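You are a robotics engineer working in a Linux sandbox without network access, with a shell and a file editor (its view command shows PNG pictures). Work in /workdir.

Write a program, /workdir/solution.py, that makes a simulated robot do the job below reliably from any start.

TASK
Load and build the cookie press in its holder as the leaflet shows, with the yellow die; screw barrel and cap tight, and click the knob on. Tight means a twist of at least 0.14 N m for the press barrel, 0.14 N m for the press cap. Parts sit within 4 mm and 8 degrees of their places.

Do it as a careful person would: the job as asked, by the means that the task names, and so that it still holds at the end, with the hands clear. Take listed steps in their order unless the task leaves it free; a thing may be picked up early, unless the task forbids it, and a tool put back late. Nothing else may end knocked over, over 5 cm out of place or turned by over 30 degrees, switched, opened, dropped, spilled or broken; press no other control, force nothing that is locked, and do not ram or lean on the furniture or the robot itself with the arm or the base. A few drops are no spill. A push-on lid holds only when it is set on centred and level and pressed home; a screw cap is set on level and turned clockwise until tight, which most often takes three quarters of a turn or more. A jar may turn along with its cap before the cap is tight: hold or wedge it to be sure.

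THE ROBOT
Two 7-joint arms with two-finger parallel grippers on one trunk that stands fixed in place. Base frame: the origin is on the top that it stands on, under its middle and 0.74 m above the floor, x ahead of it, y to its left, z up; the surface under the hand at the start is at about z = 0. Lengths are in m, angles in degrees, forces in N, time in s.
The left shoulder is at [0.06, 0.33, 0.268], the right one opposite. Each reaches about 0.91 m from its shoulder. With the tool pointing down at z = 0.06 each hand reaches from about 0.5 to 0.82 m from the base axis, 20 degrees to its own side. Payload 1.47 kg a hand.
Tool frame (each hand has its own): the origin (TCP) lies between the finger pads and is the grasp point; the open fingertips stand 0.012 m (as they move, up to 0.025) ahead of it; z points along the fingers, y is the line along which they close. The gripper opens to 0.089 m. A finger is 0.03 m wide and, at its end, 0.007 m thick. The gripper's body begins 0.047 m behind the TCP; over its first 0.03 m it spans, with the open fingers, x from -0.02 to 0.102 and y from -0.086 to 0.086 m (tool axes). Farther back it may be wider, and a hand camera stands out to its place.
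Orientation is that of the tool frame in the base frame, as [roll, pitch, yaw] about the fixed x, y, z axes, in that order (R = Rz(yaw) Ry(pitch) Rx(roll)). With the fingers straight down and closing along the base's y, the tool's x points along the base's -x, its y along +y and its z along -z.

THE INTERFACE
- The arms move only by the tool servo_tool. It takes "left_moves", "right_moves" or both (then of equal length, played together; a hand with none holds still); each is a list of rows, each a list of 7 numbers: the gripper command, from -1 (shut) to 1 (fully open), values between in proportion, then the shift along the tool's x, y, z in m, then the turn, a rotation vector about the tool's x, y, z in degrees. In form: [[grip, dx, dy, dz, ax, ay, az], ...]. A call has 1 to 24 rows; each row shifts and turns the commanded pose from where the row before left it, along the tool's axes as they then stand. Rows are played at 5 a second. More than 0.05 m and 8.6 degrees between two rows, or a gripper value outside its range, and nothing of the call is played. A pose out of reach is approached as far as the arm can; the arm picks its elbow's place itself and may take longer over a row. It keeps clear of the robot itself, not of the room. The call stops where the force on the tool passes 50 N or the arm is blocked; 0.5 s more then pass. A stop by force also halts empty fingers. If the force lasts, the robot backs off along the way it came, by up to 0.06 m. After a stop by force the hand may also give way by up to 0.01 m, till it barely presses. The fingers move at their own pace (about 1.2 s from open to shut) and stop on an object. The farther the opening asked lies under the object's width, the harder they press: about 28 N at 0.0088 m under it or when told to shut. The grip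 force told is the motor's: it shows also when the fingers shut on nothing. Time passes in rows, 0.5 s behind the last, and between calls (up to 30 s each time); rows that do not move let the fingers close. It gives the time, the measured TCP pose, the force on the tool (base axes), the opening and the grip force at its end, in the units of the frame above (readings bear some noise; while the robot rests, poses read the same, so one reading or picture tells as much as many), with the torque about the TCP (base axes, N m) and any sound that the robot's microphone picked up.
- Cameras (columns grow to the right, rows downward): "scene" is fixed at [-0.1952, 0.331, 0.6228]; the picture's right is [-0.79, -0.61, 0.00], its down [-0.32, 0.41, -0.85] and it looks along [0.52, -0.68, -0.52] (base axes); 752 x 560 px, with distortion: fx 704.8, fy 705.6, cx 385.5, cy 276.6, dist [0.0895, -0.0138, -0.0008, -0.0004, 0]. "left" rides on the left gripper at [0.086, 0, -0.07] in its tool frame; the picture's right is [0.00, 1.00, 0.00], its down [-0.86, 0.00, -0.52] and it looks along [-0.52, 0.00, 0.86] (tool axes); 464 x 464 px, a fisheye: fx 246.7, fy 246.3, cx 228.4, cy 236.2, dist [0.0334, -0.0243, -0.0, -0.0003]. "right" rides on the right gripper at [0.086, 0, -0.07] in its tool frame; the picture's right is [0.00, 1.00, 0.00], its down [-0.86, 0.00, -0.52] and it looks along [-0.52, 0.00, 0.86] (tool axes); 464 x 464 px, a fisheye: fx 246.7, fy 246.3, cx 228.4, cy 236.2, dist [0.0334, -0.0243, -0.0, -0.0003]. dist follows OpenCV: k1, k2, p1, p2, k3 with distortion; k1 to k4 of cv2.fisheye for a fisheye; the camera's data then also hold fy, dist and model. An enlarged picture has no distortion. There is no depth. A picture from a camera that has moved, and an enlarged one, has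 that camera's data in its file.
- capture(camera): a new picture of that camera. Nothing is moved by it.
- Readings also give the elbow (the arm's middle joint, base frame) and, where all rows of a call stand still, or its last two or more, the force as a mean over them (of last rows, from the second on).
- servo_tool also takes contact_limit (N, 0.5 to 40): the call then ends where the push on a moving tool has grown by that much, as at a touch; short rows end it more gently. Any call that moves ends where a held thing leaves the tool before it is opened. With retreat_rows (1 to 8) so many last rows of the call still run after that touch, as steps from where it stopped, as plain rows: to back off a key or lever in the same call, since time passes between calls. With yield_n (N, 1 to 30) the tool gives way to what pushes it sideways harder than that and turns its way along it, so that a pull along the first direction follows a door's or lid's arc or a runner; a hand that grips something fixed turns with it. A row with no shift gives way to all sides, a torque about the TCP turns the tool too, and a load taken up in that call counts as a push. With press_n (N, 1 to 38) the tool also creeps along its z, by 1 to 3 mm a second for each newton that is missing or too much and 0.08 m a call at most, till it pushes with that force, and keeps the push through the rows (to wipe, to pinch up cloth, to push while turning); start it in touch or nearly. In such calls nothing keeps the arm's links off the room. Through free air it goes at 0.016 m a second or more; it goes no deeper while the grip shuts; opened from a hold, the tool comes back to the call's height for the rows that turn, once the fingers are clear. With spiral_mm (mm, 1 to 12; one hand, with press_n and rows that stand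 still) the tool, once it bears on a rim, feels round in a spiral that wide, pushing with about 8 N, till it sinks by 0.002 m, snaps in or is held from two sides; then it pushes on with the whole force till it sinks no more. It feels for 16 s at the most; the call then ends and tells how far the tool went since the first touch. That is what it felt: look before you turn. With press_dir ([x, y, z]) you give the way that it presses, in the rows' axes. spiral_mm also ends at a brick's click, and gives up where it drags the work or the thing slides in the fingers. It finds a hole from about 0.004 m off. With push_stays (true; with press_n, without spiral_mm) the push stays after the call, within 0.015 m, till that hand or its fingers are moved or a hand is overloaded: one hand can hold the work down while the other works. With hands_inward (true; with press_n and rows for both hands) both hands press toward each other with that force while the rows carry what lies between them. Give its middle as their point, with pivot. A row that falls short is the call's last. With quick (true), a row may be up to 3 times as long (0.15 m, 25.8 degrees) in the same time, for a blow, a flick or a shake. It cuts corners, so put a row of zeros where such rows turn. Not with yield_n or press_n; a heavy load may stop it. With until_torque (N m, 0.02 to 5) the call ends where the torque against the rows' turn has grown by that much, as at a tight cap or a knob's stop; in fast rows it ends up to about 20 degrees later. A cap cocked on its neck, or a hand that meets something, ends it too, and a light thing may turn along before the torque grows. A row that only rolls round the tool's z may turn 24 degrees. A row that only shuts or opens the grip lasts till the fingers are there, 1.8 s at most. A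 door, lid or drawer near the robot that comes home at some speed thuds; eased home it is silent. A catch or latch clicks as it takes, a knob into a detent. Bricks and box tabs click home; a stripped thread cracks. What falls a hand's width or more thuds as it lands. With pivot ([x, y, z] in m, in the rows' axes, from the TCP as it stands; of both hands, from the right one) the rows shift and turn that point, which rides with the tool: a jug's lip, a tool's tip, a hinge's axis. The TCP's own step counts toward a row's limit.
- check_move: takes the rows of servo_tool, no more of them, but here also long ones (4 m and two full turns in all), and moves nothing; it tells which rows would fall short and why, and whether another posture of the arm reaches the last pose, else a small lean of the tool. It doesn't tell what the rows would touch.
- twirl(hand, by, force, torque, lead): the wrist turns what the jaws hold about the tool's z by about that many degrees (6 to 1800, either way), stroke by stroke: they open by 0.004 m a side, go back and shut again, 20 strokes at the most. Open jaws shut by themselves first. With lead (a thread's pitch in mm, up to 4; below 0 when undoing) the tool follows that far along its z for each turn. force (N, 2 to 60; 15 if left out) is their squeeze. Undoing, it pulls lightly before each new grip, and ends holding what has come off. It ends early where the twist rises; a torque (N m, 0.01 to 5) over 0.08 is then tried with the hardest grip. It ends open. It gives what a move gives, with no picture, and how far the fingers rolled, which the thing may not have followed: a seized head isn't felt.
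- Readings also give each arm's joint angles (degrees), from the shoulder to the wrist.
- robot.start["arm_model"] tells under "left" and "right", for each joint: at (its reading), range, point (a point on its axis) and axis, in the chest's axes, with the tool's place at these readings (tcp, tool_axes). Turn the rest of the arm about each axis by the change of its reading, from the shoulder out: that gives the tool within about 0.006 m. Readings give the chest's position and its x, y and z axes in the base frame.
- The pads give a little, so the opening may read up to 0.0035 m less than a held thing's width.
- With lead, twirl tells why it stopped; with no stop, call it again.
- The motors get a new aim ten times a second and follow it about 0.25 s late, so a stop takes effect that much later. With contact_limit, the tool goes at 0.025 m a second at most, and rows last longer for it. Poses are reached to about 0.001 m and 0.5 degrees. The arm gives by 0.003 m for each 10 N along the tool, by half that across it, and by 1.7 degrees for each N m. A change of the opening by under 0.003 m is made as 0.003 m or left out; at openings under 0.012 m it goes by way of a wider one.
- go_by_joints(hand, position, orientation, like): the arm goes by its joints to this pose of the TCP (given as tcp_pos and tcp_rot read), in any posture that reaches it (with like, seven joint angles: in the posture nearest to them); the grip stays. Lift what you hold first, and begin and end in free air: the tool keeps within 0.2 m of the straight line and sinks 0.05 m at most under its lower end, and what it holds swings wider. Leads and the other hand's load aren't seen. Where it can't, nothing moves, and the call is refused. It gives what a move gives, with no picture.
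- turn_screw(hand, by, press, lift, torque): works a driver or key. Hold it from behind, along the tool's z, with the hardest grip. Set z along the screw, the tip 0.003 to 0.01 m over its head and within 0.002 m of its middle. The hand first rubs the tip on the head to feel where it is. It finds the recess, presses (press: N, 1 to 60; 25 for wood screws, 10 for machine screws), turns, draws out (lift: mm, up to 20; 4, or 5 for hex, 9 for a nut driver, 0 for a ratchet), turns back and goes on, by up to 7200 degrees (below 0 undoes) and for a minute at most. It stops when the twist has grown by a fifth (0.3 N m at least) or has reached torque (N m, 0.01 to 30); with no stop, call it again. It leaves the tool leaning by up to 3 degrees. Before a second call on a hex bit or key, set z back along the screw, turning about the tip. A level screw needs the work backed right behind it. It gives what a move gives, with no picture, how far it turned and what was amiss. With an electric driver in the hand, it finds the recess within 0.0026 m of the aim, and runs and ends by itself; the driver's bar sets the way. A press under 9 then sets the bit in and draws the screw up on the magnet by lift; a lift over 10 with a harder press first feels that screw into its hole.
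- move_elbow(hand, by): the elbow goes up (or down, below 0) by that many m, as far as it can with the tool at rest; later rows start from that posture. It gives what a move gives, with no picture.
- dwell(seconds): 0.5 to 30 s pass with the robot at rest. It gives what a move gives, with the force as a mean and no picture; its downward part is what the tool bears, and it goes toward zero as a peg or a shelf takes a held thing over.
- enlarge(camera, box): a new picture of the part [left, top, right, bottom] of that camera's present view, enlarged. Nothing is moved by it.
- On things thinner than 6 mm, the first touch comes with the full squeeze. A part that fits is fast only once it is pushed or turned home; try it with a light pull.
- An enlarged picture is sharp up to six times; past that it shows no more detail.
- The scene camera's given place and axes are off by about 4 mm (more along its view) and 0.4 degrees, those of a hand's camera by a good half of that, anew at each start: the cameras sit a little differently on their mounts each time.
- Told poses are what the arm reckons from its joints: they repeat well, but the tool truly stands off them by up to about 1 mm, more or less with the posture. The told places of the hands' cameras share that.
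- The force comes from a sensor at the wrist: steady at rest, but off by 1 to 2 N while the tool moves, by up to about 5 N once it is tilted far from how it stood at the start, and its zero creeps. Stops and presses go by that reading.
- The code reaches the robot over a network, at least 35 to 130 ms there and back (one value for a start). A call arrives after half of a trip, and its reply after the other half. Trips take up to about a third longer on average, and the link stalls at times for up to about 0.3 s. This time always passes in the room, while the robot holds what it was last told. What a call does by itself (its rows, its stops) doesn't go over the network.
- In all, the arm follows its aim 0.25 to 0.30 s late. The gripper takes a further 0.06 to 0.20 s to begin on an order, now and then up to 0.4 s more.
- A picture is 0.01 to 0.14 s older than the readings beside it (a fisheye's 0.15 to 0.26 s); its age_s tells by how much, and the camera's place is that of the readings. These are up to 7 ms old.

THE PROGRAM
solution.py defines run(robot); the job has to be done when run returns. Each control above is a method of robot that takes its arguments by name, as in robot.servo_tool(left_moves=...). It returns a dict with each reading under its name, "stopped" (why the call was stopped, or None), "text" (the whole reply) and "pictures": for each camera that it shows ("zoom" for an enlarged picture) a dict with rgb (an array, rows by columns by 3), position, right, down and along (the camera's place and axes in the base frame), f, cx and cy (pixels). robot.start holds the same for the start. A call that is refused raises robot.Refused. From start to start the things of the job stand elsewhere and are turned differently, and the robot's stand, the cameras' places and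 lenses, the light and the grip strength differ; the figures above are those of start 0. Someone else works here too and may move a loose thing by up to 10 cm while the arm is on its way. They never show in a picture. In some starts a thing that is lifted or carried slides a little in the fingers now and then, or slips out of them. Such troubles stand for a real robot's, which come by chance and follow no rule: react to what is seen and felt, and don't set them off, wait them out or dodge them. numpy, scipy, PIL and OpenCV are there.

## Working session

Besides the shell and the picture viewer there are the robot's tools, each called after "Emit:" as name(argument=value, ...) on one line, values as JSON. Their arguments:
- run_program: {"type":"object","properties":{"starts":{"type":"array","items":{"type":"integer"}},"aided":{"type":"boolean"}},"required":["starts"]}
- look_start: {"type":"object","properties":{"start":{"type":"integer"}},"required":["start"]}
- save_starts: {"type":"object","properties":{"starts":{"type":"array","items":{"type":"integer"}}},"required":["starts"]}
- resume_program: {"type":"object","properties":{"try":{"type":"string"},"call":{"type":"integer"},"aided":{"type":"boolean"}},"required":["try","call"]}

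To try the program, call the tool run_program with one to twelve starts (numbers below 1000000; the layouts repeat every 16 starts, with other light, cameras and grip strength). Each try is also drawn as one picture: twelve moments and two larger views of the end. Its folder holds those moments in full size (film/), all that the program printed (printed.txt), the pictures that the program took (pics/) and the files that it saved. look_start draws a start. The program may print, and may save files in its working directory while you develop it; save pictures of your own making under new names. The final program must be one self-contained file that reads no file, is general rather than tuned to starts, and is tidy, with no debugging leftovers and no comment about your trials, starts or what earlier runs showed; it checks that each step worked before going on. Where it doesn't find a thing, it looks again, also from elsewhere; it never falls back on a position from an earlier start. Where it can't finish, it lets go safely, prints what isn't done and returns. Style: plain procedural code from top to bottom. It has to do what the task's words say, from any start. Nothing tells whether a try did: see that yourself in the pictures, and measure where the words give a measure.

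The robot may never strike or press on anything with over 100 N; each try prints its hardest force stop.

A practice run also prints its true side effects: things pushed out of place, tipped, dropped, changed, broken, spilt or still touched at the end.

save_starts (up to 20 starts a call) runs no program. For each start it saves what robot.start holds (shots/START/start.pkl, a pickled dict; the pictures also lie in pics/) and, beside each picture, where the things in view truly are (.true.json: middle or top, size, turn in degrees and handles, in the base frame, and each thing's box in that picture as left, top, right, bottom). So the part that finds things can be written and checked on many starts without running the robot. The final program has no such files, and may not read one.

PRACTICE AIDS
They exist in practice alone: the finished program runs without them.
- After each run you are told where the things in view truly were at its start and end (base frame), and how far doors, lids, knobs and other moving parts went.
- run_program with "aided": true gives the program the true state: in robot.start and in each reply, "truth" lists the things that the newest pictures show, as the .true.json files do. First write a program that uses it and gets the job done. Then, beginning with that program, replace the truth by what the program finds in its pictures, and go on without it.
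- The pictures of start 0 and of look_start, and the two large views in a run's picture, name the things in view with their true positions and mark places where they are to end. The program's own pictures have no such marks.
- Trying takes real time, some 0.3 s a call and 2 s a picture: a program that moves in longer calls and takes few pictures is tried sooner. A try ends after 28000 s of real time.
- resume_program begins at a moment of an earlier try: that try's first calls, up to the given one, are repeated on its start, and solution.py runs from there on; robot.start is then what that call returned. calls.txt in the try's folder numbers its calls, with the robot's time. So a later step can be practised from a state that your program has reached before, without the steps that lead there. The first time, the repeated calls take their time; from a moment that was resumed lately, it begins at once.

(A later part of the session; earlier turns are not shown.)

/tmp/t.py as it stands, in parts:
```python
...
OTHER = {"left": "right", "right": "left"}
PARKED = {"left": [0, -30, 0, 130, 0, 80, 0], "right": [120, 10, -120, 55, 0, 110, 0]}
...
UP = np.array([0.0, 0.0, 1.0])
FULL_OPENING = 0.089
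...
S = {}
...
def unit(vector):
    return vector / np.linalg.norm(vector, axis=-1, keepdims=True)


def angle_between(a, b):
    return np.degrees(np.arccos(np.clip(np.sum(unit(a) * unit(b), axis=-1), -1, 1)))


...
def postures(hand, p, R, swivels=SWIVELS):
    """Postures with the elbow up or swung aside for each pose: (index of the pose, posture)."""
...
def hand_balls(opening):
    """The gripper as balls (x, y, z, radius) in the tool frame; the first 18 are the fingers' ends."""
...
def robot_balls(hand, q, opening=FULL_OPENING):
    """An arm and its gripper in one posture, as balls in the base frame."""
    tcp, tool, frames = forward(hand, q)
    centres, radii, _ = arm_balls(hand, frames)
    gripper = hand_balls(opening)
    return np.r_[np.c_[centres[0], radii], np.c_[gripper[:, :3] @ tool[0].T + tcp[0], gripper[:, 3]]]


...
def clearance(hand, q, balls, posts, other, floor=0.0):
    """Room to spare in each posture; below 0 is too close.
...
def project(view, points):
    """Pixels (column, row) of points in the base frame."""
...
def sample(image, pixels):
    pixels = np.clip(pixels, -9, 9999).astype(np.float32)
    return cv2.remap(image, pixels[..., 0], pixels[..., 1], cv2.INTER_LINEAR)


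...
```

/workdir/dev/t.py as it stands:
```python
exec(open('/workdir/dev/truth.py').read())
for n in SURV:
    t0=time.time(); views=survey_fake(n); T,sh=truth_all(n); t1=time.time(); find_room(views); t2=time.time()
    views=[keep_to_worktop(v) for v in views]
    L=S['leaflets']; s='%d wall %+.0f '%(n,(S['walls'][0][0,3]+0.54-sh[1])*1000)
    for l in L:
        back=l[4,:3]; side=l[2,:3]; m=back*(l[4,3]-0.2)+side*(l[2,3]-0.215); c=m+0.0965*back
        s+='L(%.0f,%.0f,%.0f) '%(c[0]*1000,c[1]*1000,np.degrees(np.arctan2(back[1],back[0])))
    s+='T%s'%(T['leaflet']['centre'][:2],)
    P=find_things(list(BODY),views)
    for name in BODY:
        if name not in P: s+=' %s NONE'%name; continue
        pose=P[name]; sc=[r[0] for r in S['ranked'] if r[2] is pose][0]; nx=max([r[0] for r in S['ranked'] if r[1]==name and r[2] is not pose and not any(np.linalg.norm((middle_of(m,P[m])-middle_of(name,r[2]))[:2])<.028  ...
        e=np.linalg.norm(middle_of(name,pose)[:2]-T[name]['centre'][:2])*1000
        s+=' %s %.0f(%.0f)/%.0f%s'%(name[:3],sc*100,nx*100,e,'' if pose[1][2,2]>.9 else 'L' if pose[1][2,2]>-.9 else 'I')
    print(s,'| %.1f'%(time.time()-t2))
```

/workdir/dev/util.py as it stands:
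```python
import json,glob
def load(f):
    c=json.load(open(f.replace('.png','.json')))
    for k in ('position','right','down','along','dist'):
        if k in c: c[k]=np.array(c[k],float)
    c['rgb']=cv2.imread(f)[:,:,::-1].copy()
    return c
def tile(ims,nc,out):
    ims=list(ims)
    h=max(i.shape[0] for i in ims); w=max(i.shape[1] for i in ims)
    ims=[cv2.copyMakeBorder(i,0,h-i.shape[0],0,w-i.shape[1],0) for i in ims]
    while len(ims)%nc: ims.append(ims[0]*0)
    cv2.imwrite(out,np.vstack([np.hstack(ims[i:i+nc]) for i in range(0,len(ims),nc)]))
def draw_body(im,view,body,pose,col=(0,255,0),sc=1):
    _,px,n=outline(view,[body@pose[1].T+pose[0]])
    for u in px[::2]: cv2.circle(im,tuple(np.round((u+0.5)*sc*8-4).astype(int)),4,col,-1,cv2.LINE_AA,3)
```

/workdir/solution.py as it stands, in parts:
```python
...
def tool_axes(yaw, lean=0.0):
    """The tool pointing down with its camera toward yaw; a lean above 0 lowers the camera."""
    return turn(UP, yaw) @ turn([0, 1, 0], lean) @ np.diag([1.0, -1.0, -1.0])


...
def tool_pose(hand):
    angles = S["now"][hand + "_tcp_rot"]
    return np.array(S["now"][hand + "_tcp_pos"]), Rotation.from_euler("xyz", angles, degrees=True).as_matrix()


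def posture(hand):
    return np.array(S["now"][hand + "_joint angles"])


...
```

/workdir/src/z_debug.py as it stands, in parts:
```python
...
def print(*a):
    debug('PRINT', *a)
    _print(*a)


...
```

Emit:
resume_program(try="023_start3", call=228, aided=true)

```text
start 3: the program ran to its end; ended at 360 s after 5 calls; force stops 0; side effects: cp barrel is still touched; picture: runs/025_start3/film.png
truly, at the start (base frame, m): press ring middle [0.361, -0.457, 0.011], turned 60.0 degrees; press die middle [0.42, -0.227, 0.004], turned -25.0 degrees; cocoa dough middle [0.196, -0.367, 0.014], turned 43.0 degrees; vanilla dough middle [0.466, -0.484, 0.014], turned 154.0 degrees; press piston middle [0.274, -0.413, 0.035], turned 18.0 degrees; press barrel middle [0.439, -0.35, 0.022], turned -164.0 degrees; press cap middle [0.315, -0.176, 0.008], turned -61.0 degrees; press knob middle [0.134, -0.428, 0.012], turned -107.0 degrees; round mould cup middle [0.408, 0.045, 0.015], turned -90.0 degrees; press die middle [0.343, -0.09, 0.004], turned -90.0 degrees; hexagon mould cup middle [0.328, 0.045, 0.015], turned -106.0 degrees; leaflet middle [0.622, -0.29, 0.133], turned -90.0 degrees; press die middle [0.258, -0.09, 0.004], turned -90.0 degrees; mould button middle [0.438, 0.13, 0.008], turned -90.0 degrees; square mould cup middle [0.248, 0.053, 0.015], turned -98.0 degrees; mould button middle [0.243, 0.112, 0.008], turned -90.0 degrees
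truly, at the end (base frame, m): press ring middle [0.328, -0.289, 0.023], turned 30.0 degrees; press die middle [0.328, -0.29, 0.02], turned -10.0 degrees; cocoa dough middle [0.196, -0.367, 0.014], turned 43.0 degrees; vanilla dough middle [0.466, -0.484, 0.014], turned 154.0 degrees; press piston middle [0.274, -0.413, 0.035], turned 18.0 degrees; press barrel middle [0.328, -0.289, 0.15], turned 61.0 degrees; press cap middle [0.315, -0.176, 0.008], turned -61.0 degrees; press knob middle [0.134, -0.428, 0.012], turned -107.0 degrees; press die middle [0.343, -0.09, 0.004], turned -90.0 degrees; press die middle [0.258, -0.09, 0.004], turned -90.0 degrees; leaflet middle [0.622, -0.29, 0.133], turned -90.0 degrees; hexagon mould cup middle [0.328, 0.045, 0.015], turned -106.0 degrees; round mould cup middle [0.408, 0.045, 0.015], turned -90.0 degrees; square mould cup middle [0.248, 0.053, 0.015], turned -98.0 degrees; mould button middle [0.243, 0.112, 0.008], turned -90.0 degrees
begin [0.3281, -0.2901, 0.1045] [-0.4, -0.6, -0.6] [('ring', [0.328, -0.29, 0.023], 0), ('die', [0.328, -0.29, 0.02], 0), ('barrel', [0.328, -0.29, 0.07], 180)]
drawn [0.328, -0.2899, 0.1167] [-0.5, 0.0, -0.4] [('ring', [0.328, -0.289, 0.023], 0), ('die', [0.328, -0.29, 0.02], 0), ('barrel', [0.328, -0.289, 0.083], 180)]
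risen [0.3281, -0.2898, 0.1832] [-0.4, 0.0, 0.0] [('ring', [0.328, -0.289, 0.023], 0), ('die', [0.328, -0.29, 0.02], 0), ('barrel', [0.328, -0.289, 0.15], 180)]
```

```bash
cd /workdir; cat > /tmp/x.py <<'EOF'
import pickle,glob,re
np.set_printoptions(precision=3,suppress=True,linewidth=170)
sv=pickle.load(open('/workdir/runs/023_start2/s312_barrel.pkl','rb')); S.update(sv)
rows=set()
for f in glob.glob('/workdir/runs/0[12][0-9]_*/log.txt'):
    L=open(f).read().split('\n')
    for i,l in enumerate(L):
        m=re.search(r'pick (\w+) (\w+) lean \S+ \[(.*)\]',l)
        if m and m[1]!='knob':
            q=np.array(m[3].split(),float); h=m[2]; B=robot_balls(OTHER[h],PARKED[OTHER[h]])
            clearance(h,[q],hand_balls(FULL_OPENING),[],B); g=S['gaps'][:,0]
            rows.add((round(g[8]+0.012,3),round(g[7]+0.008,3),round(g[5]+0.008,3),round(g[6]+0.012,3),'REF' if 'Refused' in L[i+1] else 'ok',h[0],tuple(q.astype(int).tolist())))
for k,t in ((0,'other'),(1,'mast'),(2,'self')):
    print(t)
    for r in sorted(rows,key=lambda r:r[k])[:9 if k==0 else 4]: print('  ',*r)
print([r for r in rows if r[4]=='REF'])
EOF
cat src/[a-g]_*.py /tmp/x.py > /tmp/t.py; python3 /tmp/t.py | sed 's/np.float64//g'
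```

```text
other
   0.016 0.031 0.271 0.548 ok l (61, 44, 28, 74, -21, 67, 60)
   0.019 0.075 0.276 0.455 ok l (52, 57, 53, 63, -44, 109, -2)
   0.023 0.026 0.221 0.455 REF l (44, 39, 58, 105, -78, 84, 131)
   0.025 0.036 0.266 0.531 ok l (59, 41, 28, 79, -20, 66, 143)
   0.027 0.079 0.276 0.455 ok l (51, 57, 53, 63, -44, 109, -2)
   0.027 0.036 0.267 0.534 ok l (59, 41, 28, 78, -20, 66, 137)
   0.03 0.041 0.211 0.409 ok l (21, 65, 91, 111, -66, 82, -4)
   0.031 0.056 0.199 0.402 REF r (34, 25, 62, 114, -26, 57, 79)
   0.031 0.024 0.231 0.464 ok l (57, 16, 28, 106, -9, 60, 13)
mast
   0.082 0.021 0.202 0.409 ok l (49, 9, 30, 122, -6, 51, 2)
   0.274 0.022 0.099 0.138 ok l (85, -42, 0, 166, 0, 56, 100)
   0.031 0.024 0.231 0.464 ok l (57, 16, 28, 106, -9, 60, 13)
   0.023 0.026 0.221 0.455 REF l (44, 39, 58, 105, -78, 84, 131)
self
   0.36 0.111 0.029 0.043 ok r (31, -50, 37, 166, 22, 90, -17)
   0.311 0.096 0.046 0.115 ok r (-39, -56, 37, 170, 33, 64, -92)
   0.335 0.088 0.058 0.045 ok r (73, -39, 0, 165, -8, 83, -14)
   0.364 0.121 0.059 0.157 ok r (18, -48, 38, 165, 31, 61, 125)
[((0.031), (0.056), (0.199), (0.402), 'REF', 'r', (34, 25, 62, 114, -26, 57, 79)), ((0.023), (0.026), (0.221), (0.455), 'REF', 'l', (44, 39, 58, 105, -78, 84, 131))]
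```

```bash
cd /workdir; cat > /tmp/x.py <<'EOF'
def run(robot):
    import pickle,re
    np.set_printoptions(precision=3,suppress=True,linewidth=170)
    sv=pickle.load(open('/workdir/runs/023_start2/s312_barrel.pkl','rb'))
    S.update(sv); S['robot']=robot; S['now']=robot.start; h='left'
    out=[]
    for w in (FULL_OPENING,):
      for z,lean in ((0.035,0),(0.14,0),(0.06,-30),(0.06,30)):
        for yaw in range(-120,121,30):
          for a in (np.array([0.30,-0.27,z]),np.array([0.25,-0.15,z])):
            R=tool_axes(yaw,lean); b=np.array([0.06,-0.33,z]); p0,R0=tool_pose(h)
            rows=[[1.0]+list(R0.T@(a-p0))+list(Rotation.from_matrix(R0.T@R).as_rotvec(degrees=True)),[1.0]+list(R.T@(b-a))+[0,0,0]]
            t=robot.check_move(left_moves=rows)['text']
            out.append((z,lean,yaw,a,b,t))
    pickle.dump((out,posture('left'),posture('right')),open('out.pkl','wb'))
    print(out[3][-1][:400])
EOF
cat src/[a-g]_*.py /tmp/x.py > solution.py
```

```text
(no output)
```

Emit:
resume_program(try="023_start2", call=336)

```text
start 2: the program ran to its end; ended at 486 s after 72 calls; force stops 0; side effects: none; picture: runs/026_start2/film.png
truly, at the start (base frame, m): press ring middle [0.16, -0.442, 0.011], turned -18.0 degrees; press die middle [0.283, -0.394, 0.004], turned 157.0 degrees; cocoa dough middle [0.43, -0.28, 0.014], turned -14.0 degrees; vanilla dough middle [0.359, -0.458, 0.014], turned 14.0 degrees; press piston middle [0.142, -0.259, 0.035], turned 35.0 degrees; press barrel middle [0.417, -0.182, 0.022], turned 83.0 degrees; press cap middle [0.389, -0.56, 0.008], turned 155.0 degrees; press knob middle [0.419, -0.378, 0.012], turned 19.0 degrees; round mould cup middle [0.408, 0.045, 0.015], turned -90.0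 degrees; leaflet middle [0.614, -0.295, 0.133], turned -90.0 degrees; hexagon mould cup middle [0.328, 0.045, 0.015], turned -106.0 degrees; press die middle [0.343, -0.09, 0.004], turned -90.0 degrees; square mould cup middle [0.248, 0.053, 0.015], turned -98.0 degrees; press die middle [0.258, -0.09, 0.004], turned -90.0 degrees; mould button middle [0.438, 0.13, 0.008], turned -90.0 degrees; mould button middle [0.243, 0.112, 0.008], turned -90.0 degrees
truly, at the end (base frame, m): press ring middle [0.328, -0.289, 0.023], turned 30.0 degrees; press die middle [0.328, -0.289, 0.02], turned 137.0 degrees; cocoa dough middle [0.43, -0.28, 0.014], turned -14.0 degrees; vanilla dough middle [0.359, -0.458, 0.014], turned 14.0 degrees; press piston middle [0.142, -0.259, 0.035], turned 35.0 degrees; press barrel middle [0.22, -0.206, 0.023], turned -90.0 degrees; press cap middle [0.389, -0.56, 0.008], turned 155.0 degrees; press knob middle [0.419, -0.378, 0.012], turned 19.0 degrees; press die middle [0.258, -0.09, 0.004], turned -90.0 degrees; press die middle [0.343, -0.09, 0.004], turned -90.0 degrees; hexagon mould cup middle [0.328, 0.045, 0.015], turned -106.0 degrees; square mould cup middle [0.248, 0.053, 0.015], turned -98.0 degrees; round mould cup middle [0.408, 0.045, 0.015], turned -90.0 degrees; mould button middle [0.243, 0.112, 0.008], turned -90.0 degrees; leaflet middle [0.614, -0.295, 0.133], turned -90.0 degrees; mould button middle [0.243, 0.17, 0.008], turned -90.0 degrees
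left hand would fall short: row 2 (row 2: the arm would meet the robot's body; short by 0.127 m and 0.0 degrees; no clear posture reaches the last pose from here)
```

```bash
cd /workdir; cat > /tmp/x.py <<'EOF'
import pickle,glob,re
np.set_printoptions(precision=3,suppress=True,linewidth=170)
sv=pickle.load(open('/workdir/runs/023_start2/s312_barrel.pkl','rb')); S.update(sv)
out,ql,qr=pickle.load(open('/workdir/runs/026_start2/out.pkl','rb')); h='left'
B=robot_balls('right',qr); L=S['arm'][h]['balls'][:,0]; n=len(L)
for z,lean,yaw,a,b,t in out:
    m=re.search(r'row 2: the arm would meet ([^;]*); short by ([\d.]+) m and ([\d.]+)',t)
    if not m or 'row 1' in t or float(m[3])>3: continue
    p=b+unit(a-b)*float(m[2]); R=tool_axes(yaw,lean)
    _,q=postures(h,p,R[None],[int(ql[2])])
    if not len(q): continue
    A=robot_balls(h,q[0]); D=np.linalg.norm(A[:,None,:3]-B[None,:,:3],axis=2)-A[:,None,3]-B[None,:,3]
    i,j=np.unravel_index(D[:n].argmin(),D[:n].shape); k,l=np.unravel_index(D[n:].argmin(),D[n:].shape)
    clearance(h,q,hand_balls(FULL_OPENING),[],B)
    if (yaw//30)%2==0 or lean: print(z,lean,yaw,m[1][4:9],m[2],'arm %.0f L%d-%d hand %.0f b%d-%d mast %.0f'%(D[i,j]*1000,L[i],L[j],D[n+k,l]*1000,k,L[l],S['gaps'][7,0]*1000+8))
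EOF
cat src/[a-g]_*.py /tmp/x.py > /tmp/t.py; python3 /tmp/t.py | paste - - | column -t -s$'\t'
```

```text
bash: column: command not found
```

```bash
cd /workdir; python3 /tmp/t.py | paste - - 
```

```text
0.035 0 -120 robot 0.133 arm 38 L6-1 hand 22 b36-0 mast 65	0.035 0 -120 robot 0.176 arm 81 L6-1 hand 23 b36-0 mast 82
0.035 0 -60 robot 0.161 arm 65 L5-1 hand 29 b29-0 mast 77	0.035 0 -60 robot 0.153 arm 58 L6-1 hand 20 b29-0 mast 73
0.035 0 0 robot 0.131 arm 36 L6-1 hand 21 b33-0 mast 64	0.035 0 0 robot 0.125 arm 30 L6-1 hand 21 b33-0 mast 60
0.035 0 60 robot 0.125 arm 30 L6-1 hand 22 b25-0 mast 61	0.035 0 60 robot 0.125 arm 30 L6-1 hand 15 b25-0 mast 60
0.035 0 120 robot 0.161 arm 65 L5-1 hand 29 b21-0 mast 77	0.035 0 120 robot 0.153 arm 58 L6-1 hand 20 b21-0 mast 73
0.14 0 -120 other 0.121 arm 23 L5-2 hand 14 b36-1 mast 50	0.14 0 -120 other 0.157 arm 59 L6-2 hand 6 b36-1 mast 56
0.14 0 -60 other 0.138 arm 35 L5-2 hand 6 b29-1 mast 57	0.14 0 -60 other 0.142 arm 45 L6-2 hand 8 b29-1 mast 51
0.14 0 0 other 0.131 arm 30 L5-2 hand 22 b33-1 mast 54	0.14 0 0 other 0.124 arm 28 L6-2 hand 22 b33-1 mast 45
0.14 0 60 other 0.124 arm 25 L5-2 hand 21 b21-1 mast 51	0.14 0 60 other 0.132 arm 35 L6-2 hand 23 b25-1 mast 47
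0.14 0 120 other 0.138 arm 35 L5-2 hand 6 b21-1 mast 57	0.14 0 120 other 0.142 arm 45 L6-2 hand 8 b21-1 mast 51
0.06 -30 -120 robot 0.127 arm 106 L6-1 hand 32 b15-0 mast 95	0.06 -30 -120 robot 0.12 arm 114 L6-1 hand 13 b36-0 mast 69
0.06 -30 -90 robot 0.131 arm 82 L6-1 hand 14 b29-0 mast 105	0.06 -30 -60 robot 0.155 arm 63 L6-1 hand 14 b29-0 mast 88
0.06 -30 -60 robot 0.125 arm 76 L6-1 hand 8 b29-0 mast 59	0.06 -30 -30 other 0.167 arm 20 L6-1 hand 24 b32-1 mast 59
0.06 -30 -30 robot 0.149 arm 57 L6-1 hand 8 b29-0 mast 34	0.06 -30 0 other 0.23 arm 20 L6-1 hand 72 b33-0 mast 64
0.06 -30 0 other 0.165 arm 18 L6-1 hand 22 b32-1 mast 19	0.06 -30 30 other 0.235 arm 20 L5-1 hand 78 b25-0 mast 39
0.06 -30 30 other 0.236 arm 25 L6-1 hand 78 b33-0 mast 48	0.06 -30 60 other 0.228 arm 21 L6-1 hand 71 b25-0 mast 55
0.06 -30 120 robot 0.151 arm 48 L5-1 hand 11 b21-0 mast 49	0.06 30 -120 other 0.228 arm 21 L6-1 hand 52 b36-0 mast 55
0.06 30 -90 other 0.162 arm 5 L5-1 hand 21 b32-1 mast 28	0.06 30 -60 robot 0.151 arm 48 L5-1 hand 11 b29-0 mast 49
0.06 30 -30 robot 0.13 arm 82 L5-1 hand 16 b29-0 mast 77	0.06 30 0 robot 0.113 arm 98 L5-1 hand 43 b9-0 mast 83
0.06 30 0 robot 0.124 arm 105 L6-1 hand 30 b9-0 mast 100	0.06 30 30 robot 0.11 arm 101 L5-1 hand 39 b0-0 mast 98
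0.06 30 30 robot 0.11 arm 104 L6-1 hand 41 b9-0 mast 91	0.06 30 60 robot 0.127 arm 106 L6-1 hand 32 b0-0 mast 95
0.06 30 60 robot 0.102 arm 96 L6-1 hand 31 b0-0 mast 64	0.06 30 90 robot 0.131 arm 82 L6-1 hand 14 b21-0 mast 105
0.06 30 120 robot 0.155 arm 63 L6-1 hand 14 b21-0 mast 88	0.06 30 120 robot 0.125 arm 76 L6-1 hand 8 b21-0 mast 59
```

```bash
cd /workdir; cat > /tmp/x.py <<'EOF'
import pickle,glob
exec(open('/workdir/dev/util.py').read())
np.set_printoptions(precision=1,suppress=True,linewidth=170)
ims=[]
for f in ['023_start7/d595','023_start7/d583','023_start7/d518']:
    d=pickle.load(open('/workdir/runs/'+f+'_inspect_knob.pkl','rb')); t=d['truth']; v=dict(d['view'],rgb=d['rgb']); c=np.array(t['centre']); print(t)
    R=d['pose'][1]; a=unit(R[:,2]*[1,1,0]) if t['tilt']>45 else UP
    b=unit(np.cross(a,v['eye']-c)); s=np.arange(-0.02,0.02,0.00008)
    P=c+s[None,:,None]*b-s[:,None,None]*a
    im=sample(v['rgb'],project(v,P))[:,:,::-1].copy(); im=np.clip(im*1.8,0,255).astype(np.uint8)
    for k in range(0,500,25): im[k,::4]=(0,255,0); im[::4,k]=(0,255,0)
    print(angle_between(a,v['eye']-c),np.linalg.norm(v['eye']-c)); ims.append(im)
tile(ims,3,'/workdir/v/a.png')
EOF
cat src/[a-f]_*.py /tmp/x.py > /tmp/t.py; python3 /tmp/t.py
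```

```text
{'name': 'press knob', 'centre': [0.391, -0.312, 0.016], 'size': [0.032, 0.032, 0.024], 'yaw': 70.0, 'tilt': 90, 'foot_top_z': [-0.001, 0.033]}
87.64034214092047 0.23026505636855168
{'name': 'press knob', 'centre': [0.391, -0.312, 0.016], 'size': [0.032, 0.032, 0.024], 'yaw': 70.0, 'tilt': 90, 'foot_top_z': [-0.001, 0.033]}
94.77935558534156 0.20713713596917668
{'name': 'press knob', 'centre': [0.329, -0.321, 0.012], 'size': [0.032, 0.032, 0.024], 'yaw': -82.0, 'tilt': 0, 'foot_top_z': [0.0, 0.024]}
40.50792344118838 0.19148689316402287
```

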